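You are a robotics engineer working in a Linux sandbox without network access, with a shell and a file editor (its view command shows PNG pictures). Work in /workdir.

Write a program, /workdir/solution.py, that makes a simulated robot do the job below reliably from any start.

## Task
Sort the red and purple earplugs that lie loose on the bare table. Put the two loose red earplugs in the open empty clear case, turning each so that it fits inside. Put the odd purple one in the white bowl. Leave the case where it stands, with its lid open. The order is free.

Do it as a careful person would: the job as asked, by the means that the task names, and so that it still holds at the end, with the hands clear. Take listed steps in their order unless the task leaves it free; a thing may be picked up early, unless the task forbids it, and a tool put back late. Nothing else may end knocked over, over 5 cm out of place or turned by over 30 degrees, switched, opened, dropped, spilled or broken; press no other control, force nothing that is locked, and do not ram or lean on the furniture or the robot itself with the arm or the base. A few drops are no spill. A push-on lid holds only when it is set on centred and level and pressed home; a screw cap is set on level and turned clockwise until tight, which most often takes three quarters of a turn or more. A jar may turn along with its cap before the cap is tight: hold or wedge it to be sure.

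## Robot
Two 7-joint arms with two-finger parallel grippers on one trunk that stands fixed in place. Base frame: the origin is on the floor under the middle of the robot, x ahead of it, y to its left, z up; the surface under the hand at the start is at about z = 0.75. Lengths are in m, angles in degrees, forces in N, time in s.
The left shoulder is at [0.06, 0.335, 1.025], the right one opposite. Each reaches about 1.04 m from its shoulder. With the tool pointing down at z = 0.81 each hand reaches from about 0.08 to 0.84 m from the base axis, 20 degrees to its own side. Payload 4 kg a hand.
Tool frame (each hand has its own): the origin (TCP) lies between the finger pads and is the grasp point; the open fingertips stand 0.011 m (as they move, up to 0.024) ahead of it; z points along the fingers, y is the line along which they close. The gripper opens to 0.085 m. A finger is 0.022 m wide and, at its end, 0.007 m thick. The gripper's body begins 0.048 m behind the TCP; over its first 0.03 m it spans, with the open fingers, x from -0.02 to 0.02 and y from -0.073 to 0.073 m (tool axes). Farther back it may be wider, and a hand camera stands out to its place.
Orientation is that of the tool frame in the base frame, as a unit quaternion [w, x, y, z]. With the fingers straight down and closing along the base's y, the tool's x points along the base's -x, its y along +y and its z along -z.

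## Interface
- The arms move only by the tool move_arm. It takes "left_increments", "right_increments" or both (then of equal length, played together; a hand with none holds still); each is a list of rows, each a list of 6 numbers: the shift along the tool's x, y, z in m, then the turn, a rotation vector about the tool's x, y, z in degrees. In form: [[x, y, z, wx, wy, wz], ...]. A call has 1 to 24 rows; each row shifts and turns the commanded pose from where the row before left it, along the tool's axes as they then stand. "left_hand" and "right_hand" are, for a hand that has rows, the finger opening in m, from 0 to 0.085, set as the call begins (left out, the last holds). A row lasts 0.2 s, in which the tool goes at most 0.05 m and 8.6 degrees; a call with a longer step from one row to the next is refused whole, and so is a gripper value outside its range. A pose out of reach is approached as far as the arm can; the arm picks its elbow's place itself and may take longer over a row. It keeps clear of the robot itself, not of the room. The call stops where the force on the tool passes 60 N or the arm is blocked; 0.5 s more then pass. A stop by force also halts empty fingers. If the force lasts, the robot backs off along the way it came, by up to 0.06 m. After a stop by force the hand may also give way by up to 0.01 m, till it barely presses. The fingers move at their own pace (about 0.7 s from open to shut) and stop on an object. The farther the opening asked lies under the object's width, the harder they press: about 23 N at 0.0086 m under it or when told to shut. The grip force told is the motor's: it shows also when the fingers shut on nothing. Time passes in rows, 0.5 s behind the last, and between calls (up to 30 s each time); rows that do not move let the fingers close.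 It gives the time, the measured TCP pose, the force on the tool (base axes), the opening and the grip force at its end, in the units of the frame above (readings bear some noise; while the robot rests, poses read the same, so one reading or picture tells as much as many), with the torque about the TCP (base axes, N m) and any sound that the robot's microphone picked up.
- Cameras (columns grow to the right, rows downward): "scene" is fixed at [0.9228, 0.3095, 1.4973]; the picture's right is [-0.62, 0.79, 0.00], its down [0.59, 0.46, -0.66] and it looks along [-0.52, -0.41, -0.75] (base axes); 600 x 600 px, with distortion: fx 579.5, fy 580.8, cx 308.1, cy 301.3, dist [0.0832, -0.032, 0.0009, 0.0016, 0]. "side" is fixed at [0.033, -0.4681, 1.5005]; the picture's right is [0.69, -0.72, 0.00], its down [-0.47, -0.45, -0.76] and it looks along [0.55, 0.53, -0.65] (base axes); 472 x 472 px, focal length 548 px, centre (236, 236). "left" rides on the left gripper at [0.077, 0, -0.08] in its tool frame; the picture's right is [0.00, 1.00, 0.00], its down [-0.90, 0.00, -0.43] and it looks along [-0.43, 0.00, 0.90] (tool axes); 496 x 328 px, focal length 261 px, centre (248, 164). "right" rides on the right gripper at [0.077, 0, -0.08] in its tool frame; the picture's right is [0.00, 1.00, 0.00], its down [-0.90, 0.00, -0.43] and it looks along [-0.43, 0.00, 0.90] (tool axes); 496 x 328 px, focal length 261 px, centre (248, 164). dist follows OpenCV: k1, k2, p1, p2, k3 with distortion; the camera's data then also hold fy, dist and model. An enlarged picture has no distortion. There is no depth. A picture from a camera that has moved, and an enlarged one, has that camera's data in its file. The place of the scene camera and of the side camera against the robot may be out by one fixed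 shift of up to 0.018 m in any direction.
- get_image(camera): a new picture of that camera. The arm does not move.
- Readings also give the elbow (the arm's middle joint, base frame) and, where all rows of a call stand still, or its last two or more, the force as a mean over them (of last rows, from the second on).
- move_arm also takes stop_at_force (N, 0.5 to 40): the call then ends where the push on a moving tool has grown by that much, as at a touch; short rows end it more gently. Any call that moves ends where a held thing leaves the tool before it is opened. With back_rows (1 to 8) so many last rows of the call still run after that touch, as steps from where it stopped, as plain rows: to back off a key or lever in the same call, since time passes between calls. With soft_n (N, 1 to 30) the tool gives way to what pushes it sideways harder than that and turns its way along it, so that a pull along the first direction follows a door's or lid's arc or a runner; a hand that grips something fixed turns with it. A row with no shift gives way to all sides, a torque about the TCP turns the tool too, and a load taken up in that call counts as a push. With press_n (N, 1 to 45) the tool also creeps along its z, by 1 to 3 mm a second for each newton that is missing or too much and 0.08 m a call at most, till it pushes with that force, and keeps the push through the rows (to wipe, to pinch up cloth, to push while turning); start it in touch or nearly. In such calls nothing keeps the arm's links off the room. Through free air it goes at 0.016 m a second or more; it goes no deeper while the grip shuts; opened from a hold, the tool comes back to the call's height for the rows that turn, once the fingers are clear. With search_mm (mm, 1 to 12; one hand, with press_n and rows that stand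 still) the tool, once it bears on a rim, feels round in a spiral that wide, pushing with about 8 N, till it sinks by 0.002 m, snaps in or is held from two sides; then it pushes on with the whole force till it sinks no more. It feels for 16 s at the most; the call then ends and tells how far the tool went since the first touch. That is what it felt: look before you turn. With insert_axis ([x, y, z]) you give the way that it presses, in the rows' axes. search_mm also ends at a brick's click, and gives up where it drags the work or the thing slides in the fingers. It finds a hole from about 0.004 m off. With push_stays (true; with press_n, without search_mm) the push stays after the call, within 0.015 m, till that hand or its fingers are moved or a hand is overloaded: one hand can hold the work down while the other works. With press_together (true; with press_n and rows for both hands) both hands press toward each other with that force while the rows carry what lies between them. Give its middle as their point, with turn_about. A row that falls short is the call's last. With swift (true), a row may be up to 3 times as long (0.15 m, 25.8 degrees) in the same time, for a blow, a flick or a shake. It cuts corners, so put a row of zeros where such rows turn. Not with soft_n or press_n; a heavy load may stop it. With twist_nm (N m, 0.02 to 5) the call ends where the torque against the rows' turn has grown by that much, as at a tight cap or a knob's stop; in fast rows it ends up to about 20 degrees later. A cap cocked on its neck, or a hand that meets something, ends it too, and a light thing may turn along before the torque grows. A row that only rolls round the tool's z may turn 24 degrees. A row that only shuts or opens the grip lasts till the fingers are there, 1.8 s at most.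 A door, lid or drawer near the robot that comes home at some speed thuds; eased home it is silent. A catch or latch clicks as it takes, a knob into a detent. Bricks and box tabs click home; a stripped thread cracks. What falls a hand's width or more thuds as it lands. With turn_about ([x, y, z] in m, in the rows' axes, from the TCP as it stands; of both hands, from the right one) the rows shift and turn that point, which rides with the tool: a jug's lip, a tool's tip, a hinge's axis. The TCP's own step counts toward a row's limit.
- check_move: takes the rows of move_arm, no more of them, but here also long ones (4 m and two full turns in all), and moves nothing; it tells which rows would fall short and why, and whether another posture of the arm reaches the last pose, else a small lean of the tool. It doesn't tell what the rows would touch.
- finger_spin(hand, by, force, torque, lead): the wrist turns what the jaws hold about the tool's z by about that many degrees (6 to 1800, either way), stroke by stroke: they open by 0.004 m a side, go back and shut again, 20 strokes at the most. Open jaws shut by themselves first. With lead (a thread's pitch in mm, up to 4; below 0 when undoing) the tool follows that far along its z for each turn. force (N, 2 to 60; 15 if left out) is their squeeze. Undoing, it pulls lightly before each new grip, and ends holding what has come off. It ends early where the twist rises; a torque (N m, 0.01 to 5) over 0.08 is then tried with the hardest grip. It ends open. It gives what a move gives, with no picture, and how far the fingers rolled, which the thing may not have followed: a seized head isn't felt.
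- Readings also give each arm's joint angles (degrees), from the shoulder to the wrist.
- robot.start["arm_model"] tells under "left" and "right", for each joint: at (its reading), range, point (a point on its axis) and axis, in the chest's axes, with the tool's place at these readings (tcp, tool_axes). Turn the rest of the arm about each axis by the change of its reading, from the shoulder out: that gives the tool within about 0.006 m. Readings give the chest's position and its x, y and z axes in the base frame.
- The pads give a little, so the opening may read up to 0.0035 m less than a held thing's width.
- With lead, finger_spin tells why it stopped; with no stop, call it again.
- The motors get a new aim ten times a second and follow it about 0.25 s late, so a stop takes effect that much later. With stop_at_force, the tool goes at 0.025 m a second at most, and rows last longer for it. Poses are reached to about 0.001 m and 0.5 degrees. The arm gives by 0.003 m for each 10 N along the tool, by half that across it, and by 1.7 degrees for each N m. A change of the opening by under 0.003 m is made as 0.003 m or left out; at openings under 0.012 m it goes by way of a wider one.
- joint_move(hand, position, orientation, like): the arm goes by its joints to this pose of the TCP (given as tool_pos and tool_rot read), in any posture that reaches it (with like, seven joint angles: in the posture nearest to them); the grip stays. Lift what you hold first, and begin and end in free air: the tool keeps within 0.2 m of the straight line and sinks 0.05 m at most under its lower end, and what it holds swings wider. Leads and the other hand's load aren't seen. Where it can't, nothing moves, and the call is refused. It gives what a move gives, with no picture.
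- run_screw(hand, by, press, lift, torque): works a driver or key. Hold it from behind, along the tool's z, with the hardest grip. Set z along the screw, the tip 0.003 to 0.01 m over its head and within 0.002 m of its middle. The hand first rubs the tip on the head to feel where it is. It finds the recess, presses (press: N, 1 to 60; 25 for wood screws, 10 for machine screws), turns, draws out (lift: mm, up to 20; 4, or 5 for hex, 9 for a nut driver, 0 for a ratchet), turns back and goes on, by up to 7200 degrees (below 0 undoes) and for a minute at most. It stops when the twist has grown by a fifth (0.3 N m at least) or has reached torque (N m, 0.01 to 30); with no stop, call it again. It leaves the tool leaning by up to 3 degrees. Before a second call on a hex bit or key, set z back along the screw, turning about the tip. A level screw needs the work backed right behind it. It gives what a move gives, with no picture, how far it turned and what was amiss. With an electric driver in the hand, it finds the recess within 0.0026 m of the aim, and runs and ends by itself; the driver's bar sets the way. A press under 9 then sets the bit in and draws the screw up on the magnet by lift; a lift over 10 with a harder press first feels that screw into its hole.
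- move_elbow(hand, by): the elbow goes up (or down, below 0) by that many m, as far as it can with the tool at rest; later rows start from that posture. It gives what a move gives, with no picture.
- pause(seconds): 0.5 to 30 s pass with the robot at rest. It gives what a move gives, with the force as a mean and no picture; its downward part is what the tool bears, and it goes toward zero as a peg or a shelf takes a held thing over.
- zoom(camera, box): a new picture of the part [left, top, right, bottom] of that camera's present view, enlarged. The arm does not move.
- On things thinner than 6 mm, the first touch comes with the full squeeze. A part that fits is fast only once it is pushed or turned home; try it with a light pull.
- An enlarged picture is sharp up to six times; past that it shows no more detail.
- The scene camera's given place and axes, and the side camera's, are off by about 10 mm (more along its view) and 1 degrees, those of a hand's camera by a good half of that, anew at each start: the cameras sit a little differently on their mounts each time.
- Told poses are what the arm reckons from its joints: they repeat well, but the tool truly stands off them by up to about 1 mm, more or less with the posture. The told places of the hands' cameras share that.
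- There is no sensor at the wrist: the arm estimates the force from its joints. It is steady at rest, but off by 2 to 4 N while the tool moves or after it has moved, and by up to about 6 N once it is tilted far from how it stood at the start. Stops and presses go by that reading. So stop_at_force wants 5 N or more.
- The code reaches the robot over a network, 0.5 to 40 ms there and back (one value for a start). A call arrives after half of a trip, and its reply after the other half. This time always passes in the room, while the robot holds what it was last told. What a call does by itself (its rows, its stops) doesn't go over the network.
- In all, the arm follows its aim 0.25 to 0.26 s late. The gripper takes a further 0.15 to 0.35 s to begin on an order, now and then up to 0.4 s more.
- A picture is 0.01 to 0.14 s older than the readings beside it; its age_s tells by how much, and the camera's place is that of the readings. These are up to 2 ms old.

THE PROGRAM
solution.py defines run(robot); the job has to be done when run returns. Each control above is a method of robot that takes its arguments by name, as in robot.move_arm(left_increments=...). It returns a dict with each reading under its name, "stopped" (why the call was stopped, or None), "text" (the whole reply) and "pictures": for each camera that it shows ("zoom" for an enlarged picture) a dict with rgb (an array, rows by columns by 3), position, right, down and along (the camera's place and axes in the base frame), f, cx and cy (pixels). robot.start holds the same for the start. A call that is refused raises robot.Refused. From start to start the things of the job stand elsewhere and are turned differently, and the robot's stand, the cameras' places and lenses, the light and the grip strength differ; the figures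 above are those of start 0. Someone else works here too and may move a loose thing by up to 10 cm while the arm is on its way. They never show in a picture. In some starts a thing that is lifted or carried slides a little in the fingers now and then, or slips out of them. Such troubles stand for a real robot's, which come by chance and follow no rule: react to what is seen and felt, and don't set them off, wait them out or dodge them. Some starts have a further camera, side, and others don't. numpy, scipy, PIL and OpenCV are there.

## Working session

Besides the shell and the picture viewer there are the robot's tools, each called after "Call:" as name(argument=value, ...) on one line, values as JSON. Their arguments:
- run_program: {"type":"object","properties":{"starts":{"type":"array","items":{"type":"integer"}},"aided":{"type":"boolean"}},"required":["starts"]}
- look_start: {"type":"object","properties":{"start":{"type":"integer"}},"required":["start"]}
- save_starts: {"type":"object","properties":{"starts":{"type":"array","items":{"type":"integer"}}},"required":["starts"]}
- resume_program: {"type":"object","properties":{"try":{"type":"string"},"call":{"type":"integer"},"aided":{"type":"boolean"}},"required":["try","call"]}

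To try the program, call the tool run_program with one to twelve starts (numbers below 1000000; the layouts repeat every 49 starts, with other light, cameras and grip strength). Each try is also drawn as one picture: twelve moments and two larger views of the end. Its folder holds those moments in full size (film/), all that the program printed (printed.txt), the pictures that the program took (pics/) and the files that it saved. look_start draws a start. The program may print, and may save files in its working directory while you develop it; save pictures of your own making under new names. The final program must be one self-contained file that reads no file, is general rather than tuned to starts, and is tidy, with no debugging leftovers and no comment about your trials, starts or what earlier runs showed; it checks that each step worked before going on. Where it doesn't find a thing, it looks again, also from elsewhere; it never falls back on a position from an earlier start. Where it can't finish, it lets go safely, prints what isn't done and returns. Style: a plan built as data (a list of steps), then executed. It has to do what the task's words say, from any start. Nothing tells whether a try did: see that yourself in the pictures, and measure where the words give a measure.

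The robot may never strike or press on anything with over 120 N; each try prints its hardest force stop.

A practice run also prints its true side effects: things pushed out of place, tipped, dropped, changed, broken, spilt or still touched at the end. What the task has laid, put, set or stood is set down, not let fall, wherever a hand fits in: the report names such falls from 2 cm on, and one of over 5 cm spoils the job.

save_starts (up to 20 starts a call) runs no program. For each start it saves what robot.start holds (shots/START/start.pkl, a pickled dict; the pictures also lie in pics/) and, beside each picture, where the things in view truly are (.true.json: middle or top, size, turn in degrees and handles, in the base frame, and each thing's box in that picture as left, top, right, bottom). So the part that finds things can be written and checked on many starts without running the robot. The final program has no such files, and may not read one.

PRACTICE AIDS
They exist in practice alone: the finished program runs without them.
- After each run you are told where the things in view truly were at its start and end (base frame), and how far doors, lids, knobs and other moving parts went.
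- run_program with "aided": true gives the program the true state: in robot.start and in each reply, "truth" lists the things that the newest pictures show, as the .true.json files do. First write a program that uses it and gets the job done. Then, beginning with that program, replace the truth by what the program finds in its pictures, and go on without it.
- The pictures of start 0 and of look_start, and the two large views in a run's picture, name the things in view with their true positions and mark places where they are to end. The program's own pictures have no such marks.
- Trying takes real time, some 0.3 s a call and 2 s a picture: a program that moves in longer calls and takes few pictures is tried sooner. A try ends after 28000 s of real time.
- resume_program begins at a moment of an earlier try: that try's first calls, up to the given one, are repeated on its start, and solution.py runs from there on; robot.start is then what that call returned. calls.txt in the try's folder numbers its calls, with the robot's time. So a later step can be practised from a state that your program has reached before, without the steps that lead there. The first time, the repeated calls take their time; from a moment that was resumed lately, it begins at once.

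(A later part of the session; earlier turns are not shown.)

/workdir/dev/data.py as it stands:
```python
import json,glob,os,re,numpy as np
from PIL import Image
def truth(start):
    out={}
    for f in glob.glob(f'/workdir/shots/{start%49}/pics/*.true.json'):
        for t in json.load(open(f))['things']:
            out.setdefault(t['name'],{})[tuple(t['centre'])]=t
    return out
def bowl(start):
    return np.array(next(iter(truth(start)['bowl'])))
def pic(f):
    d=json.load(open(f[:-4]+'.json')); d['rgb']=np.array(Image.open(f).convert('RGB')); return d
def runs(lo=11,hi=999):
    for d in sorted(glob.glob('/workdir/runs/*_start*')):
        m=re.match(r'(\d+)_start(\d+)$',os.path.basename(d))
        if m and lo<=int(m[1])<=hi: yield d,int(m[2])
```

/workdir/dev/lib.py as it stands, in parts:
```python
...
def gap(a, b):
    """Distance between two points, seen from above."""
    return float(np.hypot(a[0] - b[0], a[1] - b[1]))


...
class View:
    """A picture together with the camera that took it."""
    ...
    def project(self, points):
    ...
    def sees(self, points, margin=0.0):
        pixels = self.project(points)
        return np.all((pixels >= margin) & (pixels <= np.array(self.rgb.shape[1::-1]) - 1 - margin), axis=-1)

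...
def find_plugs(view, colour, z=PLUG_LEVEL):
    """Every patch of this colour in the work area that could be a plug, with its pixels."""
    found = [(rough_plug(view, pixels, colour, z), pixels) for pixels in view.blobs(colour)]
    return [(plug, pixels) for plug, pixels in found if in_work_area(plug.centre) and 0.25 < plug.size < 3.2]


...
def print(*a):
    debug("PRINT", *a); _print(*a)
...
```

Call:
run_program(starts=[42,32,41,4952,5022,5085,5138,5191,5226,5284,5336,5378])

```text
start 42: the program ran to its end; ended at 270 s after 142 calls; force stops 0; side effects: none; picture: runs/022_start42/film.png
truly, at the start (base frame, m): earplug middle [0.844, -0.098, 0.755], turned -133.0 degrees; spare case middle [0.756, -0.023, 0.755], turned 124.0 degrees; earplug middle [0.854, 0.153, 0.755], turned 11.0 degrees; earplug middle [0.706, 0.152, 0.755], turned -84.0 degrees; bowl middle [0.484, -0.179, 0.773], turned -108.0 degrees; sorting tray middle [0.58, 0.28, 0.761], turned -88.0 degrees; earplug middle [0.755, 0.291, 0.76]; earplug middle [0.764, 0.245, 0.76]; jar lid middle [0.63, -0.45, 0.859], turned 180.0 degrees; earplug middle [0.766, 0.336, 0.76]; sorting tray middle [0.78, 0.28, 0.761], turned -93.0 degrees; earplug middle [0.799, 0.274, 0.76]; earplug middle [0.806, 0.231, 0.76]; case lid middle [0.695, -0.15, 0.784], turned to -0.0 degrees (shut 0.0, open 170.0); earplug middle [0.689, -0.152, 0.775], turned -79.0 degrees; earplug middle [0.804, 0.326, 0.76]
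truly, at the end (base frame, m): earplug middle [0.752, -0.017, 0.757], turned -146.0 degrees; spare case middle [0.756, -0.023, 0.755], turned 124.0 degrees; earplug middle [0.76, -0.031, 0.757], turned 40.0 degrees; earplug middle [0.484, -0.177, 0.762], turned -52.0 degrees; bowl middle [0.484, -0.179, 0.773], turned -108.0 degrees; jar lid middle [0.63, -0.45, 0.859], turned 180.0 degrees; spare zip bag middle [0.577, 0.553, 0.751]; knobbed jar middle [0.63, -0.45, 0.8], turned 180.0 degrees; sorting tray middle [0.58, 0.28, 0.761], turned -88.0 degrees
truly, parts that move: case lid turns from 0 (shut) to 170 (open) degrees: -0 at the start, -0 to 145.3 on the way, 145.3 at the end; case lid turns from 0 (shut) to 170 (open) degrees: -0 at the start, -0 to -0 on the way, -0 at the end; case lid turns from 0 (shut) to 170 (open) degrees: -0 at the start, -0 to -0 on the way, -0 at the end; case lid turns from 0 (shut) to 170 (open) degrees: -0 at the start, -0 to -0 on the way, -0 at the end; case lid turns from 0 (shut) to 170 (open) degrees: 145.3 at the start, 145.3 to 145.3 on the way, 145.3 at the end; case lid turns from 0 (shut) to 170 (open) degrees: -0 at the start, -0 to -0 on the way, -0 at the end; case lid turns from 0 (shut) to 170 (open) degrees: -0 at the start, -0 to -0 on the way, -0 at the end; case lid turns from 0 (shut) to 170 (open) degrees: -0 at the start, -0 to -0 on the way, -0 at the end
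done: the purple earplug in the white bowl
done: the first red earplug in the case
done: the second red earplug in the case
done: the purple earplug still in the white bowl

start 32: the program ran to its end; ended at 224 s after 117 calls; force stops 0; side effects: none; picture: runs/022_start32/film.png
truly, at the start (base frame, m): earplug middle [0.473, 0.112, 0.755], turned -112.0 degrees; spare case middle [0.539, 0.064, 0.755], turned -99.0 degrees; earplug middle [0.803, 0.223, 0.755], turned 177.0 degrees; earplug middle [0.72, 0.189, 0.755], turned 119.0 degrees; bowl middle [0.547, -0.118, 0.773], turned -93.0 degrees; sorting tray middle [0.58, 0.33, 0.761], turned -88.0 degrees; case lid middle [0.574, 0.058, 0.767], turned to 145.3 degrees (shut 0.0, open 170.0); earplug middle [0.764, 0.295, 0.76]; earplug middle [0.755, 0.341, 0.76]; case lid middle [0.695, -0.1, 0.784], turned to -0.0 degrees (shut 0.0, open 170.0); earplug middle [0.689, -0.102, 0.775], turned -79.0 degrees; case lid middle [0.694, -0.063, 0.784], turned to -0.0 degrees (shut 0.0, open 170.0); sorting tray middle [0.78, 0.33, 0.761], turned -93.0 degrees; earplug middle [0.694, -0.07, 0.775], turned 3.0 degrees; earplug middle [0.766, 0.386, 0.76]; jar lid middle [0.63, -0.4, 0.859], turned 180.0 degrees
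truly, at the end (base frame, m): earplug middle [0.539, 0.056, 0.757], turned 171.0 degrees; spare case middle [0.539, 0.064, 0.755], turned -99.0 degrees; earplug middle [0.541, 0.071, 0.757], turned 171.0 degrees; earplug middle [0.549, -0.119, 0.762], turned 138.0 degrees; bowl middle [0.547, -0.118, 0.773], turned -93.0 degrees; jar lid middle [0.63, -0.4, 0.859], turned 180.0 degrees; knobbed jar middle [0.63, -0.4, 0.8], turned 180.0 degrees; spare zip bag middle [0.577, 0.603, 0.751]; sorting tray middle [0.58, 0.33, 0.761], turned -88.0 degrees
truly, parts that move: case lid turns from 0 (shut) to 170 (open) degrees: 145.3 at the start, 145.3 to 145.4 on the way, 145.4 at the end; case lid turns from 0 (shut) to 170 (open) degrees: -0 at the start, -0 to -0 on the way, -0 at the end; case lid turns from 0 (shut) to 170 (open) degrees: -0 at the start, -0 to -0 on the way, -0 at the end; kitchen scale tare button slides from 0 (shut) to 2 (open) mm: -0 at the start, -0 to -0 on the way, -0 at the end; case lid turns from 0 (shut) to 170 (open) degrees: -0 at the start, -0 to -0 on the way, -0 at the end; case lid turns from 0 (shut) to 170 (open) degrees: 145.3 at the start, 145.3 to 145.4 on the way, 145.4 at the end; case lid turns from 0 (shut) to 170 (open) degrees: -0 at the start, -0 to -0 on the way, -0 at the end; case lid turns from 0 (shut) to 170 (open) degrees: -0 at the start, -0 to -0 on the way, -0 at the end
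done: the purple earplug in the white bowl
done: the first red earplug in the case
done: the second red earplug in the case
done: the purple earplug still in the white bowl

start 41: the program ran to its end; ended at 256 s after 138 calls; force stops 0; side effects: none; picture: runs/022_start41/film.png
truly, at the start (base frame, m): earplug middle [0.73, 0.017, 0.755], turned 4.0 degrees; spare case middle [0.472, 0.012, 0.755], turned 30.0 degrees; earplug middle [0.673, 0.141, 0.755], turned 80.0 degrees; earplug middle [0.592, 0.122, 0.755], turned 173.0 degrees; bowl middle [0.519, -0.351, 0.773], turned -110.0 degrees; sorting tray middle [0.58, 0.23, 0.761], turned -88.0 degrees; case lid middle [0.454, 0.043, 0.767], turned to 145.3 degrees (shut 0.0, open 170.0); earplug middle [0.755, 0.241, 0.76]; earplug middle [0.764, 0.196, 0.76]; case lid middle [0.694, -0.163, 0.784], turned to -0.0 degrees (shut 0.0, open 170.0); case lid middle [0.696, -0.2, 0.784], turned to -0.0 degrees (shut 0.0, open 170.0); earplug middle [0.689, -0.202, 0.775], turned -79.0 degrees; earplug middle [0.766, 0.286, 0.76]; earplug middle [0.694, -0.169, 0.775], turned 3.0 degrees; earplug middle [0.693, -0.156, 0.775], turned -177.0 degrees; earplug case middle [0.694, -0.163, 0.773], turned -90.0 degrees
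truly, at the end (base frame, m): earplug middle [0.466, 0.01, 0.757], turned -59.0 degrees; spare case middle [0.472, 0.012, 0.755], turned 30.0 degrees; earplug middle [0.478, 0.017, 0.757], turned -58.0 degrees; earplug middle [0.519, -0.355, 0.762], turned 177.0 degrees; bowl middle [0.519, -0.351, 0.773], turned -110.0 degrees; jar lid middle [0.63, -0.5, 0.859], turned 180.0 degrees; spare zip bag middle [0.577, 0.503, 0.751]; knobbed jar middle [0.63, -0.5, 0.8], turned 180.0 degrees; sorting tray middle [0.58, 0.23, 0.761], turned -88.0 degrees
truly, parts that move: case lid turns from 0 (shut) to 170 (open) degrees: 145.3 at the start, 145.3 to 145.4 on the way, 145.4 at the end; case lid turns from 0 (shut) to 170 (open) degrees: -0 at the start, -0 to -0 on the way, -0 at the end; case lid turns from 0 (shut) to 170 (open) degrees: -0 at the start, -0 to -0 on the way, -0 at the end; case lid turns from 0 (shut) to 170 (open) degrees: 145.3 at the start, 145.3 to 145.4 on the way, 145.4 at the end; case lid turns from 0 (shut) to 170 (open) degrees: -0 at the start, -0 to -0 on the way, -0 at the end; case lid turns from 0 (shut) to 170 (open) degrees: -0 at the start, -0 to -0 on the way, -0 at the end; case lid turns from 0 (shut) to 170 (open) degrees: -0 at the start, -0 to -0 on the way, -0 at the end; case lid turns from 0 (shut) to 170 (open) degrees: -0 at the start, -0 to -0 on the way, -0 at the end
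done: the purple earplug in the white bowl
done: the first red earplug in the case
done: the second red earplug in the case
done: the purple earplug still in the white bowl

start 4952: the program ran to its end; ended at 224 s after 121 calls; force stops 0; side effects: none; picture: runs/022_start4952/film.png
truly, at the start (base frame, m): earplug middle [0.515, -0.113, 0.755], turned -82.0 degrees; spare case middle [0.563, -0.133, 0.755], turned -69.0 degrees; earplug middle [0.837, 0.22, 0.755], turned 16.0 degrees; earplug middle [0.68, 0.354, 0.755], turned 138.0 degrees; bowl middle [0.492, -0.244, 0.773], turned -7.0 degrees; sorting tray middle [0.58, 0.33, 0.761], turned -88.0 degrees; case lid middle [0.596, -0.121, 0.767], turned to 145.3 degrees (shut 0.0, open 170.0); earplug middle [0.764, 0.295, 0.76]; case lid middle [0.695, -0.1, 0.784], turned to -0.0 degrees (shut 0.0, open 170.0); earplug middle [0.755, 0.341, 0.76]; earplug middle [0.689, -0.102, 0.775], turned -79.0 degrees; jar lid middle [0.63, -0.4, 0.859], turned 180.0 degrees; case lid middle [0.694, -0.063, 0.784], turned to -0.0 degrees (shut 0.0, open 170.0); earplug middle [0.694, -0.07, 0.775], turned 3.0 degrees; earplug case middle [0.696, -0.1, 0.773], turned -172.0 degrees; earplug middle [0.702, -0.099, 0.775], turned 101.0 degrees
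truly, at the end (base frame, m): earplug middle [0.564, -0.14, 0.757], turned 21.0 degrees; spare case middle [0.563, -0.133, 0.755], turned -69.0 degrees; earplug middle [0.56, -0.127, 0.757], turned 21.0 degrees; earplug middle [0.495, -0.247, 0.762], turned 127.0 degrees; bowl middle [0.492, -0.244, 0.773], turned -7.0 degrees; jar lid middle [0.63, -0.4, 0.859], turned 180.0 degrees; knobbed jar middle [0.63, -0.4, 0.8], turned 180.0 degrees; sorting tray middle [0.58, 0.33, 0.761], turned -88.0 degrees
truly, parts that move: case lid turns from 0 (shut) to 170 (open) degrees: 145.3 at the start, 145.3 to 145.3 on the way, 145.3 at the end; case lid turns from 0 (shut) to 170 (open) degrees: -0 at the start, -0 to -0 on the way, -0 at the end; case lid turns from 0 (shut) to 170 (open) degrees: -0 at the start, -0 to -0 on the way, -0 at the end; kitchen scale tare button slides from 0 (shut) to 2 (open) mm: -0 at the start, -0 to -0 on the way, -0 at the end; case lid turns from 0 (shut) to 170 (open) degrees: -0 at the start, -0 to -0 on the way, -0 at the end; case lid turns from 0 (shut) to 170 (open) degrees: -0 at the start, -0 to -0 on the way, -0 at the end
done: the purple earplug in the white bowl
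done: the first red earplug in the case
done: the second red earplug in the case
done: the purple earplug still in the white bowl

start 5022: the program ran to its end; ended at 373 s after 205 calls; force stops 0; side effects: none; picture: runs/022_start5022/film.png
truly, at the start (base frame, m): earplug middle [0.58, -0.14, 0.755], turned -67.0 degrees; spare case middle [0.671, 0.075, 0.755], turned -94.0 degrees; earplug middle [0.878, 0.12, 0.755], turned 75.0 degrees; earplug middle [0.596, 0.167, 0.755], turned -33.0 degrees; bowl middle [0.488, -0.265, 0.773], turned 13.0 degrees; jar lid middle [0.63, -0.45, 0.859], turned 180.0 degrees; knobbed jar middle [0.63, -0.45, 0.8], turned 180.0 degrees; case lid middle [0.695, -0.15, 0.784], turned to -0.0 degrees (shut 0.0, open 170.0); earplug middle [0.689, -0.152, 0.775], turned -79.0 degrees; case lid middle [0.697, -0.187, 0.766], turned to -0.0 degrees (shut 0.0, open 170.0); earplug middle [0.691, -0.189, 0.758], turned -80.0 degrees; earplug case middle [0.695, -0.15, 0.773], turned -172.0 degrees; earplug middle [0.702, -0.149, 0.775], turned 101.0 degrees; sorting tray middle [0.58, 0.28, 0.761], turned -88.0 degrees; case lid middle [0.694, -0.113, 0.784], turned to -0.0 degrees (shut 0.0, open 170.0); earplug case middle [0.697, -0.188, 0.756], turned -173.0 degrees
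truly, at the end (base frame, m): earplug middle [0.668, 0.068, 0.757], turned -1.0 degrees; spare case middle [0.67, 0.075, 0.755], turned -94.0 degrees; earplug middle [0.674, 0.081, 0.757], turned 179.0 degrees; earplug middle [0.486, -0.262, 0.762], turned -55.0 degrees; bowl middle [0.488, -0.265, 0.773], turned 13.0 degrees; jar lid middle [0.63, -0.45, 0.859], turned 180.0 degrees; spare zip bag middle [0.577, 0.553, 0.751]; knobbed jar middle [0.63, -0.45, 0.8], turned 180.0 degrees; sorting tray middle [0.58, 0.28, 0.761], turned -88.0 degrees; kitchen scale tare button middle [0.729, 0.495, 0.769], slid to -0.0 (shut 0.0, open 0.002)
truly, parts that move: case lid turns from 0 (shut) to 170 (open) degrees: -0 at the start, -0 to -0 on the way, -0 at the end; case lid turns from 0 (shut) to 170 (open) degrees: -0 at the start, -0 to -0 on the way, -0 at the end; case lid turns from 0 (shut) to 170 (open) degrees: -0 at the start, -0 to -0 on the way, -0 at the end; kitchen scale tare button slides from 0 (shut) to 2 (open) mm: -0 at the start, -0 to -0 on the way, -0 at the end; case lid turns from 0 (shut) to 170 (open) degrees: 145.3 at the start, 145.3 to 145.4 on the way, 145.4 at the end; case lid turns from 0 (shut) to 170 (open) degrees: 145.3 at the start, 145.3 to 145.4 on the way, 145.4 at the end; case lid turns from 0 (shut) to 170 (open) degrees: -0 at the start, -0 to -0 on the way, -0 at the end; case lid turns from 0 (shut) to 170 (open) degrees: -0 at the start, -0 to -0 on the way, -0 at the end
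the purple earplug in the white bowl: no loose purple earplug is to be seen
done: the purple earplug in the white bowl
done: the first red earplug in the case
done: the second red earplug in the case
done: the purple earplug still in the white bowl

start 5085: the program ran to its end; ended at 210 s after 117 calls; force stops 0; side effects: none; picture: runs/022_start5085/film.png
truly, at the start (base frame, m): earplug middle [0.69, 0.065, 0.755], turned -153.0 degrees; spare case middle [0.591, 0.091, 0.755], turned -90.0 degrees; earplug middle [0.626, 0.214, 0.755], turned -105.0 degrees; earplug middle [0.587, 0.18, 0.755], turned -50.0 degrees; bowl middle [0.57, -0.245, 0.773], turned -70.0 degrees; sorting tray middle [0.58, 0.33, 0.761], turned -88.0 degrees; case lid middle [0.627, 0.091, 0.767], turned to 145.3 degrees (shut 0.0, open 170.0); earplug middle [0.764, 0.295, 0.76]; case lid middle [0.695, -0.1, 0.784], turned to -0.0 degrees (shut 0.0, open 170.0); earplug middle [0.755, 0.341, 0.76]; earplug middle [0.689, -0.102, 0.775], turned -79.0 degrees; case lid middle [0.694, -0.063, 0.784], turned to -0.0 degrees (shut 0.0, open 170.0); jar lid middle [0.63, -0.4, 0.859], turned 180.0 degrees; earplug middle [0.694, -0.07, 0.775], turned 3.0 degrees; earplug case middle [0.696, -0.1, 0.773], turned -172.0 degrees; earplug middle [0.702, -0.099, 0.775], turned 101.0 degrees
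truly, at the end (base frame, m): earplug middle [0.594, 0.083, 0.757], turned 180.0 degrees; spare case middle [0.591, 0.091, 0.755], turned -90.0 degrees; earplug middle [0.594, 0.098, 0.757], turned -180.0 degrees; earplug middle [0.565, -0.241, 0.762], turned -49.0 degrees; bowl middle [0.57, -0.245, 0.773], turned -70.0 degrees; jar lid middle [0.63, -0.4, 0.859], turned 180.0 degrees; knobbed jar middle [0.63, -0.4, 0.8], turned 180.0 degrees; sorting tray middle [0.58, 0.33, 0.761], turned -88.0 degrees
truly, parts that move: case lid turns from 0 (shut) to 170 (open) degrees: 145.3 at the start, 145.3 to 145.4 on the way, 145.4 at the end; case lid turns from 0 (shut) to 170 (open) degrees: -0 at the start, -0 to -0 on the way, -0 at the end; case lid turns from 0 (shut) to 170 (open) degrees: -0 at the start, -0 to -0 on the way, -0 at the end; kitchen scale tare button slides from 0 (shut) to 2 (open) mm: -0 at the start, -0 to -0 on the way, -0 at the end; case lid turns from 0 (shut) to 170 (open) degrees: -0 at the start, -0 to -0 on the way, -0 at the end; case lid turns from 0 (shut) to 170 (open) degrees: 145.3 at the start, 145.3 to 145.4 on the way, 145.4 at the end; case lid turns from 0 (shut) to 170 (open) degrees: -0 at the start, -0 to -0 on the way, -0 at the end; case lid turns from 0 (shut) to 170 (open) degrees: -0 at the start, -0 to -0 on the way, -0 at the end
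done: the purple earplug in the white bowl
done: the first red earplug in the case
done: the second red earplug in the case
done: the purple earplug still in the white bowl

start 5138: the program ran to its end; ended at 320 s after 171 calls; force stops 0; side effects: none; picture: runs/022_start5138/film.png
truly, at the start (base frame, m): earplug middle [0.844, -0.098, 0.755], turned -133.0 degrees; spare case middle [0.756, -0.023, 0.755], turned 124.0 degrees; earplug middle [0.854, 0.153, 0.755], turned 11.0 degrees; earplug middle [0.706, 0.152, 0.755], turned -84.0 degrees; bowl middle [0.484, -0.179, 0.773], turned -108.0 degrees; jar lid middle [0.63, -0.45, 0.859], turned 180.0 degrees; knobbed jar middle [0.63, -0.45, 0.8], turned 180.0 degrees; case lid middle [0.695, -0.15, 0.784], turned to -0.0 degrees (shut 0.0, open 170.0); earplug middle [0.689, -0.152, 0.775], turned -79.0 degrees; case lid middle [0.697, -0.187, 0.766], turned to -0.0 degrees (shut 0.0, open 170.0); earplug middle [0.691, -0.189, 0.758], turned -80.0 degrees; earplug case middle [0.695, -0.15, 0.773], turned -172.0 degrees; earplug middle [0.702, -0.149, 0.775], turned 101.0 degrees; case lid middle [0.694, -0.113, 0.784], turned to -0.0 degrees (shut 0.0, open 170.0); earplug middle [0.694, -0.12, 0.775], turned 3.0 degrees; earplug middle [0.704, -0.186, 0.758], turned 100.0 degrees
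truly, at the end (base frame, m): earplug middle [0.753, -0.016, 0.757], turned -145.0 degrees; spare case middle [0.756, -0.023, 0.755], turned 124.0 degrees; earplug middle [0.759, -0.03, 0.757], turned 34.0 degrees; earplug middle [0.484, -0.178, 0.762], turned -51.0 degrees; bowl middle [0.484, -0.179, 0.773], turned -108.0 degrees; jar lid middle [0.63, -0.45, 0.859], turned 180.0 degrees; knobbed jar middle [0.63, -0.45, 0.8], turned 180.0 degrees; sorting tray middle [0.58, 0.28, 0.761], turned -88.0 degrees
truly, parts that move: case lid turns from 0 (shut) to 170 (open) degrees: -0 at the start, -0 to -0 on the way, -0 at the end; case lid turns from 0 (shut) to 170 (open) degrees: -0 at the start, -0 to -0 on the way, -0 at the end; case lid turns from 0 (shut) to 170 (open) degrees: -0 at the start, -0 to -0 on the way, -0 at the end; kitchen scale tare button slides from 0 (shut) to 2 (open) mm: -0 at the start, -0 to -0 on the way, -0 at the end; case lid turns from 0 (shut) to 170 (open) degrees: 145.3 at the start, 145.3 to 145.4 on the way, 145.4 at the end; case lid turns from 0 (shut) to 170 (open) degrees: 145.3 at the start, 145.3 to 145.5 on the way, 145.5 at the end; case lid turns from 0 (shut) to 170 (open) degrees: -0 at the start, -0 to -0 on the way, -0 at the end; case lid turns from 0 (shut) to 170 (open) degrees: -0 at the start, -0 to -0 on the way, -0 at the end
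the second red earplug in the case: the case has moved
done: the purple earplug in the white bowl
done: the first red earplug in the case
done: the second red earplug in the case
done: the purple earplug still in the white bowl

start 5191: the program ran to its end; ended at 217 s after 118 calls; force stops 0; side effects: none; picture: runs/022_start5191/film.png
truly, at the start (base frame, m): earplug middle [0.712, 0.016, 0.755], turned 56.0 degrees; spare case middle [0.548, -0.046, 0.755], turned -10.0 degrees; earplug middle [0.633, 0.093, 0.755], turned -141.0 degrees; earplug middle [0.68, 0.309, 0.755], turned 109.0 degrees; bowl middle [0.535, -0.29, 0.773], turned -74.0 degrees; sorting tray middle [0.58, 0.23, 0.761], turned -88.0 degrees; case lid middle [0.554, -0.011, 0.767], turned to 145.3 degrees (shut 0.0, open 170.0); earplug middle [0.755, 0.241, 0.76]; earplug middle [0.764, 0.195, 0.76]; earplug middle [0.766, 0.286, 0.76]; sorting tray middle [0.78, 0.23, 0.761], turned -93.0 degrees; earplug middle [0.799, 0.224, 0.76]; earplug middle [0.806, 0.181, 0.76]; case lid middle [0.694, -0.163, 0.784], turned to -0.0 degrees (shut 0.0, open 170.0); case lid middle [0.695, -0.2, 0.784], turned to -0.0 degrees (shut 0.0, open 170.0); earplug middle [0.689, -0.202, 0.775], turned -79.0 degrees
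truly, at the end (base frame, m): earplug middle [0.542, -0.046, 0.757], turned 80.0 degrees; spare case middle [0.548, -0.046, 0.755], turned -10.0 degrees; earplug middle [0.556, -0.045, 0.757], turned -100.0 degrees; earplug middle [0.537, -0.291, 0.762], turned 127.0 degrees; bowl middle [0.535, -0.29, 0.773], turned -74.0 degrees; jar lid middle [0.63, -0.5, 0.859], turned 180.0 degrees; spare zip bag middle [0.577, 0.503, 0.751]; knobbed jar middle [0.63, -0.5, 0.8], turned 180.0 degrees; sorting tray middle [0.58, 0.23, 0.761], turned -88.0 degrees; kitchen scale tare button middle [0.729, 0.445, 0.769], slid to -0.0 (shut 0.0, open 0.002)
truly, parts that move: case lid turns from 0 (shut) to 170 (open) degrees: 145.3 at the start, 145.3 to 145.4 on the way, 145.4 at the end; case lid turns from 0 (shut) to 170 (open) degrees: -0 at the start, -0 to -0 on the way, -0 at the end; case lid turns from 0 (shut) to 170 (open) degrees: -0 at the start, -0 to -0 on the way, -0 at the end; kitchen scale tare button slides from 0 (shut) to 2 (open) mm: -0 at the start, -0 to -0 on the way, -0 at the end; case lid turns from 0 (shut) to 170 (open) degrees: -0 at the start, -0 to -0 on the way, -0 at the end; case lid turns from 0 (shut) to 170 (open) degrees: -0 at the start, -0 to -0 on the way, -0 at the end; case lid turns from 0 (shut) to 170 (open) degrees: -0 at the start, -0 to -0 on the way, -0 at the end; case lid turns from 0 (shut) to 170 (open) degrees: 145.3 at the start, 145.3 to 145.4 on the way, 145.4 at the end
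done: the purple earplug in the white bowl
done: the first red earplug in the case
done: the second red earplug in the case
done: the purple earplug still in the white bowl

start 5226: the program ran to its end; ended at 299 s after 156 calls; force stops 0; side effects: none; picture: runs/022_start5226/film.png
truly, at the start (base frame, m): earplug middle [0.473, 0.112, 0.755], turned -112.0 degrees; spare case middle [0.539, 0.064, 0.755], turned -99.0 degrees; earplug middle [0.803, 0.223, 0.755], turned 177.0 degrees; earplug middle [0.72, 0.189, 0.755], turned 119.0 degrees; bowl middle [0.547, -0.118, 0.773], turned -93.0 degrees; case lid middle [0.695, -0.1, 0.784], turned to -0.0 degrees (shut 0.0, open 170.0); earplug middle [0.689, -0.102, 0.775], turned -79.0 degrees; sorting tray middle [0.58, 0.33, 0.761], turned -88.0 degrees; case lid middle [0.694, -0.063, 0.784], turned to -0.0 degrees (shut 0.0, open 170.0); earplug case middle [0.696, -0.1, 0.773], turned -172.0 degrees; earplug middle [0.702, -0.099, 0.775], turned 101.0 degrees; earplug middle [0.694, -0.07, 0.775], turned 3.0 degrees; case lid middle [0.697, -0.137, 0.766], turned to -0.0 degrees (shut 0.0, open 170.0); case lid middle [0.695, -0.096, 0.766], turned to -0.0 degrees (shut 0.0, open 170.0); earplug middle [0.693, -0.056, 0.775], turned -177.0 degrees; earplug middle [0.691, -0.139, 0.758], turned -80.0 degrees
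truly, at the end (base frame, m): earplug middle [0.54, 0.056, 0.757], turned 172.0 degrees; spare case middle [0.539, 0.064, 0.755], turned -99.0 degrees; earplug middle [0.538, 0.069, 0.757], turned -8.0 degrees; earplug middle [0.548, -0.118, 0.762], turned 138.0 degrees; bowl middle [0.547, -0.118, 0.773], turned -93.0 degrees; jar lid middle [0.63, -0.4, 0.859], turned 180.0 degrees; knobbed jar middle [0.63, -0.4, 0.8], turned 180.0 degrees; spare zip bag middle [0.577, 0.603, 0.751]; sorting tray middle [0.58, 0.33, 0.761], turned -88.0 degrees; kitchen scale tare button middle [0.729, 0.545, 0.769], slid to -0.0 (shut 0.0, open 0.002)
truly, parts that move: case lid turns from 0 (shut) to 170 (open) degrees: -0 at the start, -0 to -0 on the way, -0 at the end; case lid turns from 0 (shut) to 170 (open) degrees: -0 at the start, -0 to -0 on the way, -0 at the end; case lid turns from 0 (shut) to 170 (open) degrees: -0 at the start, -0 to -0 on the way, -0 at the end; case lid turns from 0 (shut) to 170 (open) degrees: -0 at the start, -0 to -0 on the way, -0 at the end; kitchen scale tare button slides from 0 (shut) to 2 (open) mm: -0 at the start, -0 to -0 on the way, -0 at the end; case lid turns from 0 (shut) to 170 (open) degrees: 145.3 at the start, 145.3 to 145.4 on the way, 145.4 at the end; case lid turns from 0 (shut) to 170 (open) degrees: -0 at the start, -0 to -0 on the way, -0 at the end; case lid turns from 0 (shut) to 170 (open) degrees: 145.3 at the start, 145.3 to 145.4 on the way, 145.4 at the end
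the second red earplug in the case: the fingers met something beside the red earplug
done: the purple earplug in the white bowl
done: the first red earplug in the case
done: the second red earplug in the case
done: the purple earplug still in the white bowl

start 5284: the program ran to its end; ended at 260 s after 138 calls; force stops 0; side effects: none; picture: runs/022_start5284/film.png
truly, at the start (base frame, m): earplug middle [0.73, 0.017, 0.755], turned 4.0 degrees; spare case middle [0.472, 0.012, 0.755], turned 30.0 degrees; earplug middle [0.673, 0.141, 0.755], turned 80.0 degrees; earplug middle [0.592, 0.122, 0.755], turned 173.0 degrees; bowl middle [0.519, -0.351, 0.773], turned -110.0 degrees; case lid middle [0.454, 0.043, 0.767], turned to 145.3 degrees (shut 0.0, open 170.0); case lid middle [0.695, -0.2, 0.784], turned to -0.0 degrees (shut 0.0, open 170.0); earplug middle [0.689, -0.202, 0.775], turned -79.0 degrees; jar lid middle [0.63, -0.5, 0.859], turned 180.0 degrees; case lid middle [0.694, -0.163, 0.784], turned to -0.0 degrees (shut 0.0, open 170.0); earplug case middle [0.695, -0.2, 0.773], turned -172.0 degrees; case lid middle [0.697, -0.237, 0.766], turned to -0.0 degrees (shut 0.0, open 170.0); earplug middle [0.702, -0.199, 0.775], turned 101.0 degrees; earplug middle [0.694, -0.17, 0.775], turned 3.0 degrees; earplug middle [0.691, -0.239, 0.758], turned -80.0 degrees; case lid middle [0.695, -0.196, 0.766], turned to -0.0 degrees (shut 0.0, open 170.0)
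truly, at the end (base frame, m): earplug middle [0.478, 0.017, 0.757], turned -61.0 degrees; spare case middle [0.472, 0.012, 0.755], turned 30.0 degrees; earplug middle [0.465, 0.011, 0.757], turned -62.0 degrees; earplug middle [0.52, -0.35, 0.762], turned 178.0 degrees; bowl middle [0.519, -0.351, 0.773], turned -110.0 degrees; jar lid middle [0.63, -0.5, 0.859], turned 180.0 degrees; spare zip bag middle [0.577, 0.503, 0.751]; knobbed jar middle [0.63, -0.5, 0.8], turned 180.0 degrees; sorting tray middle [0.58, 0.23, 0.761], turned -88.0 degrees
truly, parts that move: case lid turns from 0 (shut) to 170 (open) degrees: 145.3 at the start, 145.3 to 145.4 on the way, 145.4 at the end; case lid turns from 0 (shut) to 170 (open) degrees: -0 at the start, -0 to -0 on the way, -0 at the end; case lid turns from 0 (shut) to 170 (open) degrees: -0 at the start, -0 to -0 on the way, -0 at the end; case lid turns from 0 (shut) to 170 (open) degrees: -0 at the start, -0 to -0 on the way, -0 at the end; case lid turns from 0 (shut) to 170 (open) degrees: -0 at the start, -0 to -0 on the way, -0 at the end; kitchen scale tare button slides from 0 (shut) to 2 (open) mm: -0 at the start, -0 to -0 on the way, -0 at the end; case lid turns from 0 (shut) to 170 (open) degrees: 145.3 at the start, 145.3 to 145.4 on the way, 145.4 at the end; case lid turns from 0 (shut) to 170 (open) degrees: -0 at the start, -0 to -0 on the way, -0 at the end
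done: the purple earplug in the white bowl
done: the first red earplug in the case
done: the second red earplug in the case
done: the purple earplug still in the white bowl

start 5336: the program ran to its end; ended at 220 s after 117 calls; force stops 0; side effects: none; picture: runs/022_start5336/film.png
truly, at the start (base frame, m): earplug middle [0.857, -0.057, 0.755], turned 118.0 degrees; spare case middle [0.51, -0.011, 0.755], turned 51.0 degrees; earplug middle [0.701, 0.102, 0.755], turned 89.0 degrees; earplug middle [0.763, 0.069, 0.755], turned -158.0 degrees; bowl middle [0.484, -0.326, 0.773], turned 117.0 degrees; case lid middle [0.482, 0.012, 0.767], turned to 145.3 degrees (shut 0.0, open 170.0); sorting tray middle [0.58, 0.23, 0.761], turned -88.0 degrees; case lid middle [0.694, -0.163, 0.784], turned to -0.0 degrees (shut 0.0, open 170.0); case lid middle [0.696, -0.2, 0.784], turned to -0.0 degrees (shut 0.0, open 170.0); earplug middle [0.689, -0.202, 0.775], turned -79.0 degrees; earplug middle [0.694, -0.169, 0.775], turned 3.0 degrees; earplug middle [0.693, -0.156, 0.775], turned -177.0 degrees; earplug case middle [0.694, -0.163, 0.773], turned -90.0 degrees; earplug case middle [0.696, -0.2, 0.773], turned -172.0 degrees; earplug middle [0.702, -0.198, 0.775], turned 101.0 degrees; case lid middle [0.695, -0.196, 0.766], turned to -0.0 degrees (shut 0.0, open 170.0)
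truly, at the end (base frame, m): earplug middle [0.514, -0.004, 0.757], turned 140.0 degrees; spare case middle [0.51, -0.011, 0.755], turned 51.0 degrees; earplug middle [0.503, -0.015, 0.757], turned -41.0 degrees; earplug middle [0.485, -0.327, 0.762], turned 122.0 degrees; bowl middle [0.484, -0.326, 0.773], turned 117.0 degrees; jar lid middle [0.63, -0.5, 0.859], turned 180.0 degrees; spare zip bag middle [0.577, 0.503, 0.751]; knobbed jar middle [0.63, -0.5, 0.8], turned 180.0 degrees; sorting tray middle [0.58, 0.23, 0.761], turned -88.0 degrees
truly, parts that move: case lid turns from 0 (shut) to 170 (open) degrees: 145.3 at the start, 145.3 to 145.4 on the way, 145.4 at the end; case lid turns from 0 (shut) to 170 (open) degrees: -0 at the start, -0 to -0 on the way, -0 at the end; case lid turns from 0 (shut) to 170 (open) degrees: -0 at the start, -0 to -0 on the way, -0 at the end; case lid turns from 0 (shut) to 170 (open) degrees: -0 at the start, -0 to -0 on the way, -0 at the end; kitchen scale tare button slides from 0 (shut) to 2 (open) mm: -0 at the start, -0 to -0 on the way, -0 at the end; case lid turns from 0 (shut) to 170 (open) degrees: -0 at the start, -0 to 145.4 on the way, 145.4 at the end; case lid turns from 0 (shut) to 170 (open) degrees: -0 at the start, -0 to -0 on the way, -0 at the end; case lid turns from 0 (shut) to 170 (open) degrees: -0 at the start, -0 to -0 on the way, -0 at the end
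done: the purple earplug in the white bowl
done: the first red earplug in the case
done: the second red earplug in the case
done: the purple earplug still in the white bowl

start 5378: the program ran to its end; ended at 311 s after 177 calls; force stops 0; side effects: none; picture: runs/022_start5378/film.png
truly, at the start (base frame, m): earplug middle [0.885, 0.075, 0.755], turned 172.0 degrees; spare case middle [0.791, -0.026, 0.755], turned -109.0 degrees; earplug middle [0.924, 0.12, 0.755], turned 91.0 degrees; earplug middle [0.737, 0.276, 0.755], turned 113.0 degrees; bowl middle [0.585, -0.072, 0.773], turned 80.0 degrees; sorting tray middle [0.63, 0.28, 0.761], turned -88.0 degrees; case lid middle [0.744, -0.113, 0.784], turned to -0.0 degrees (shut 0.0, open 170.0); case lid middle [0.745, -0.15, 0.784], turned to -0.0 degrees (shut 0.0, open 170.0); earplug middle [0.739, -0.152, 0.775], turned -79.0 degrees; earplug middle [0.744, -0.12, 0.775], turned 3.0 degrees; earplug middle [0.743, -0.106, 0.775], turned -177.0 degrees; earplug case middle [0.744, -0.113, 0.773], turned -90.0 degrees; earplug case middle [0.745, -0.15, 0.773], turned -172.0 degrees; case lid middle [0.744, -0.109, 0.766], turned to -0.0 degrees (shut 0.0, open 170.0); earplug middle [0.736, -0.111, 0.758], turned -81.0 degrees; earplug middle [0.752, -0.149, 0.775], turned 101.0 degrees
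truly, at the end (base frame, m): earplug middle [0.793, -0.021, 0.757], turned 165.0 degrees; spare case middle [0.791, -0.026, 0.755], turned -109.0 degrees; earplug middle [0.791, -0.035, 0.757], turned 169.0 degrees; earplug middle [0.588, -0.074, 0.762], turned 143.0 degrees; bowl middle [0.585, -0.072, 0.773], turned 80.0 degrees; jar lid middle [0.68, -0.45, 0.859], turned 180.0 degrees; spare zip bag middle [0.627, 0.553, 0.751]; knobbed jar middle [0.68, -0.45, 0.8], turned 180.0 degrees; sorting tray middle [0.63, 0.28, 0.761], turned -88.0 degrees
truly, parts that move: case lid turns from 0 (shut) to 170 (open) degrees: -0 at the start, -0 to -0 on the way, -0 at the end; case lid turns from 0 (shut) to 170 (open) degrees: -0 at the start, -0 to -0 on the way, -0 at the end; case lid turns from 0 (shut) to 170 (open) degrees: -0 at the start, -0 to -0 on the way, -0 at the end; kitchen scale tare button slides from 0 (shut) to 2 (open) mm: -0 at the start, -0 to -0 on the way, -0 at the end; case lid turns from 0 (shut) to 170 (open) degrees: 145.3 at the start, 145.3 to 145.3 on the way, 145.3 at the end; case lid turns from 0 (shut) to 170 (open) degrees: -0 at the start, -0 to -0 on the way, -0 at the end; case lid turns from 0 (shut) to 170 (open) degrees: 145.3 at the start, 145.3 to 145.4 on the way, 145.4 at the end; case lid turns from 0 (shut) to 170 (open) degrees: -0 at the start, -0 to -0 on the way, -0 at the end
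the purple earplug in the white bowl: the left hand was stopped: stopped in row 4 (left hand): the held thing left the tool; the commanded pose is now the measured one
the first red earplug in the case: the left hand was stopped: stopped in row 3 (left hand): the held thing left the tool; the commanded pose is now the measured one
the first red earplug in the case: the fingers closed beside the red earplug
done: the purple earplug in the white bowl
done: the first red earplug in the case
done: the second red earplug in the case
done: the purple earplug still in the white bowl
```

```bash
cd /workdir; head -12 runs/022_start5022/log.txt | cut -c1-330; echo; grep -n -B12 -A4 "case has moved" runs/022_start5138/log.txt | cut -c1-260; echo; grep -B5 -A1 "met something" runs/022_start5226/log.txt | cut -c1-300; grep -h " grip " runs/022_start32/log.txt | tail -2 | cut -c1-300;  grep -h "bowl " runs/022_*/log.txt | grep -vE "in bowl|PRINT|leads" | awk '{print $5=="again"?"again":"wide", $NF}' | sort -k1,1 -k2,2n | awk '{a[$1]=a[$1]" "$2} END{for(k in a)print k,a[k]}'
```

```text
[6 t17 c8] leads {red: [[ 0.572 -0.159  0.755], [0.881 0.1   0.755]], purple: [[0.595 0.156 0.755]], case: [[0.672 0.06  0.761], [0.722 0.037 0.761]], bowl: [[ 0.474 -0.288  0.756]]}
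[8 t26 c8] found [Plug(p [602.9 168.5 755.5] yaw 148 pitch 0 doubt 0.0)]
[22 t44 c9] calibration left [-9.03  2.21  3.75 -0.2   0.22 -0.28 -7.69 -1.55] [0.01 0.09 0.2  0.22 0.14 0.19 0.16]
[24 t48 c9] bowl [ 0.488 -0.266  0.756] 0.9921
[24 t48 c9] in bowl [] []
[31 t59 c10] plugs purple [1.17 1.17] misfit 0.1 [Plug(p [596.3 166.2 755.6] yaw -33 pitch -0 doubt 0.0)] top [-1.4]
[31 t59 c11] grip Grip(Pose([596.3 166.2 752.3] yaw -40 lean [-2.  2.]) open 0.023 held Plug(p [-0.2 -0.  -3.2] yaw 0 pitch -3 doubt 0.0) sq True cost 2.2) plug Plug(p [596.3 166.2 755.5] yaw -33 pitch 0 doubt 0.0)
[34 t65 c11] last look [ 0.047 -0.097  0.   ]
[36 t70 c11] at grip [ 0.335 -0.664 -0.237] None
[37 t72 c11] shut 0.007 0.0095 3.7
[41 t78 c11] bowl again [0. 0. 0.] 0.7809
[43 t83 c11] release Pose([ 488.3 -266.4  764.3] yaw -54 lean [ 3. -5.]) [ 0.513 -0.369  0.28 ] 0.0095 None

25-[91 t170 c27] case again [ 0.344 -0.158  0.   ] 0.04658 0.1456
26-[96 t174 c27] release Pose([754.1 -16.5 766.3] yaw 34 lean [17. 12.]) [-0.209  0.232  0.004] 0.0092 None
27-[102 t185 c30] case Case([757.8 -22.6] yaw -146.3 s 0.143) Case([757.6 -22.2] yaw -145.8 s 0.157) [0.07, 0.09, 0.14, 0.27]
28-[102 t185 c30] plugs red [1.15 1.14] misfit 0.1 [Plug(r [754.2 -15.8 758. ] yaw -145 pitch -1 doubt 0.0)] top [1.3]
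29-[102 t185 c31] slot 3.51 [-0.11  6.5 ] 0.96
30-[104 t192 c31] found [Plug(r [855.6 154.2 755.5] yaw -168 pitch 0 doubt 0.0)]
31-[113 t211 c32] plugs red [1.12 1.15] misfit 0.1 [Plug(r [854.  152.8 755.9] yaw 11 pitch 1 doubt 0.0)] top [-1.2]
32-[113 t211 c33] grip Grip(Pose([854.  152.8 755.1] yaw 4 lean [18.  1.]) open 0.023 held Plug(r [ 0.1  0.  -0.4] yaw 0 pitch 18 doubt 0.0) sq True cost 5.8) plug Plug(r [854.  152.8 755.5] yaw 11 pitch 0 doubt 0.0)
33-[116 t216 c33] last look [-0.195  0.156  0.   ]
34-[118 t221 c33] at grip [-0.32  1.13 -0.45] None
35-[119 t222 c33] shut 0.007 0.0096 7.2
36-[123 t227 c33] case again [0.531 0.347 0.   ] -0.5786 0.06701
37:[123 t227 c33] PRINT the second red earplug in the case: the case has moved
38-[127 t236 c34] release Pose([600.  -50.  756.8] yaw 0 lean [18.  0.]) [-0.513 -0.071 -0.517] 0.0096 None
39-[135 t253 c36] case Case([757.3 -22.5] yaw -146.5 s 0.158) Case([757.6 -22. ] yaw -145.9 s 0.158) [0.07, 0.09, 0.15, 0.29]
40-[135 t253 c37] plugs red [1.15 1.16] misfit 0.09 [Plug(r [754.2 -15.6 757.8] yaw -145 pitch -4 doubt 0.0)] top [1.7]
41-[135 t253 c37] slot 3.404 [-0.09  6.5 ] 0.7545

[85 t156 c28] found [Plug(r [804.2 222.1 755.5] yaw 178 pitch 0 doubt 0.0)]
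[92 t169 c33] plugs red [1.12 1.11] misfit 0.08 [Plug(r [802.8 222.3 755.9] yaw 177 pitch -2 doubt 0.0)] top [-0.6]
[92 t169 c38] grip Grip(Pose([802.8 222.3 752.8] yaw -3 lean [ 6. -0.]) open 0.022 held Plug(r [ 0.3  0.  -2.6] yaw -180 pitch -6 doubt 0.0) sq True cost 18.7) plug Plug(r [802.8 222.3 755.5] yaw 177 pitch 0 doubt 0.0)
[95 t179 c38] last look [-0.055  0.12   0.   ]
[96 t182 c38] STOPPED move_arm stopped in row 12 (left hand): the force on the tool changed by as much as was asked; the commanded pose now lies on the row's line, as far along as the tool got
[96 t182 c38] PRINT the second red earplug in the case: the fingers met something beside the red earplug
[100 t189 c42] case Case([539.8  63.8] yaw -8.8 s 0.145) Case([539.3  64. ] yaw -9.6 s 0.158) [0.11, 0.12, 0.15, 0.27]
[92 t172 c38] grip Grip(Pose([806.  223.3 757. ] yaw 11 lean [23.  7.]) open 0.019 held Plug(r [-4.3  0.  -0.2] yaw -180 pitch -23 doubt 0.0) sq True cost 18.3) plug Plug(r [802.1 222.5 755.5] yaw 177 pitch 0 doubt 0.0)
[97 t187 c39] at grip [-0.282  0.136  0.   ] None
again  0.7196 0.7365 0.7405 0.7661 0.7726 0.775 0.7783 0.7809 0.7952 0.7973 0.8203 0.8308
wide  0.9451 0.9458 0.9484 0.9512 0.9563 0.9581 0.9614 0.9623 0.9647 0.9652 0.9652 0.9661 0.9664 0.9666 0.9666 0.9682 0.9683 0.9765 0.9792 0.98 0.9801 0.9833 0.9841 0.9843 0.9858 0.9876 0.9876 0.9886 0.9897 0.9897 0.9913 0.9921 0.9945 0.9951 0.9955 0.9955 0.9972 0.9987
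```

```bash
cd /workdir && python3 - <<'E'
import sys; sys.path.insert(0,'/workdir/dev')
from data import *
import lib as L
from PIL import ImageDraw
fs=sorted(glob.glob('runs/022_start5022/pics/*left.png')+glob.glob('runs/022_start5022/pics/*right.png'))[2:30]
sel=[]
for f in fs:
    v=L.View(pic(f)); P=np.array([.596,.167,.7555])
    if v.sees(P):
        r=[(p.centre[:2].round(3),round(p.doubt,2),round(p.bare,2),round(p.vivid,2),round(p.size,2)) for p,_ in L.find_plugs(v,'purple') if L.gap(p.centre,P)<.05]
        print(f[-13:],v.project(P).round(),r); sel.append(f)
W=Image.new('RGB',(496*3,328*2))
for i,f in enumerate(sel[:6]):
    im=Image.open(f).convert('RGB'); ImageDraw.Draw(im).text((4,4),f[-13:],fill='white'); W.paste(im,(496*(i%3),328*(i//3)))
W.save('dev/m.png')
E
```

```text
/011_left.png [237.  98.] [(array([0.603, 0.168]), 0.0, 1.0, 0.81, 1.27)]
/034_left.png [248. 106.] [(array([0.603, 0.167]), 0.0, 1.0, 0.81, 1.3)]
073_right.png [83. 23.] []
076_right.png [120. 209.] []
/081_left.png [329. 205.] []
/084_left.png [359.  23.] []
093_right.png [ 36. 309.] []
/110_left.png [486. 120.] []
/122_left.png [162. 160.] []
/162_left.png [198. 325.] []
/165_left.png [212. 322.] []
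/186_left.png [87. 36.] []
/189_left.png [84. 37.] []
```

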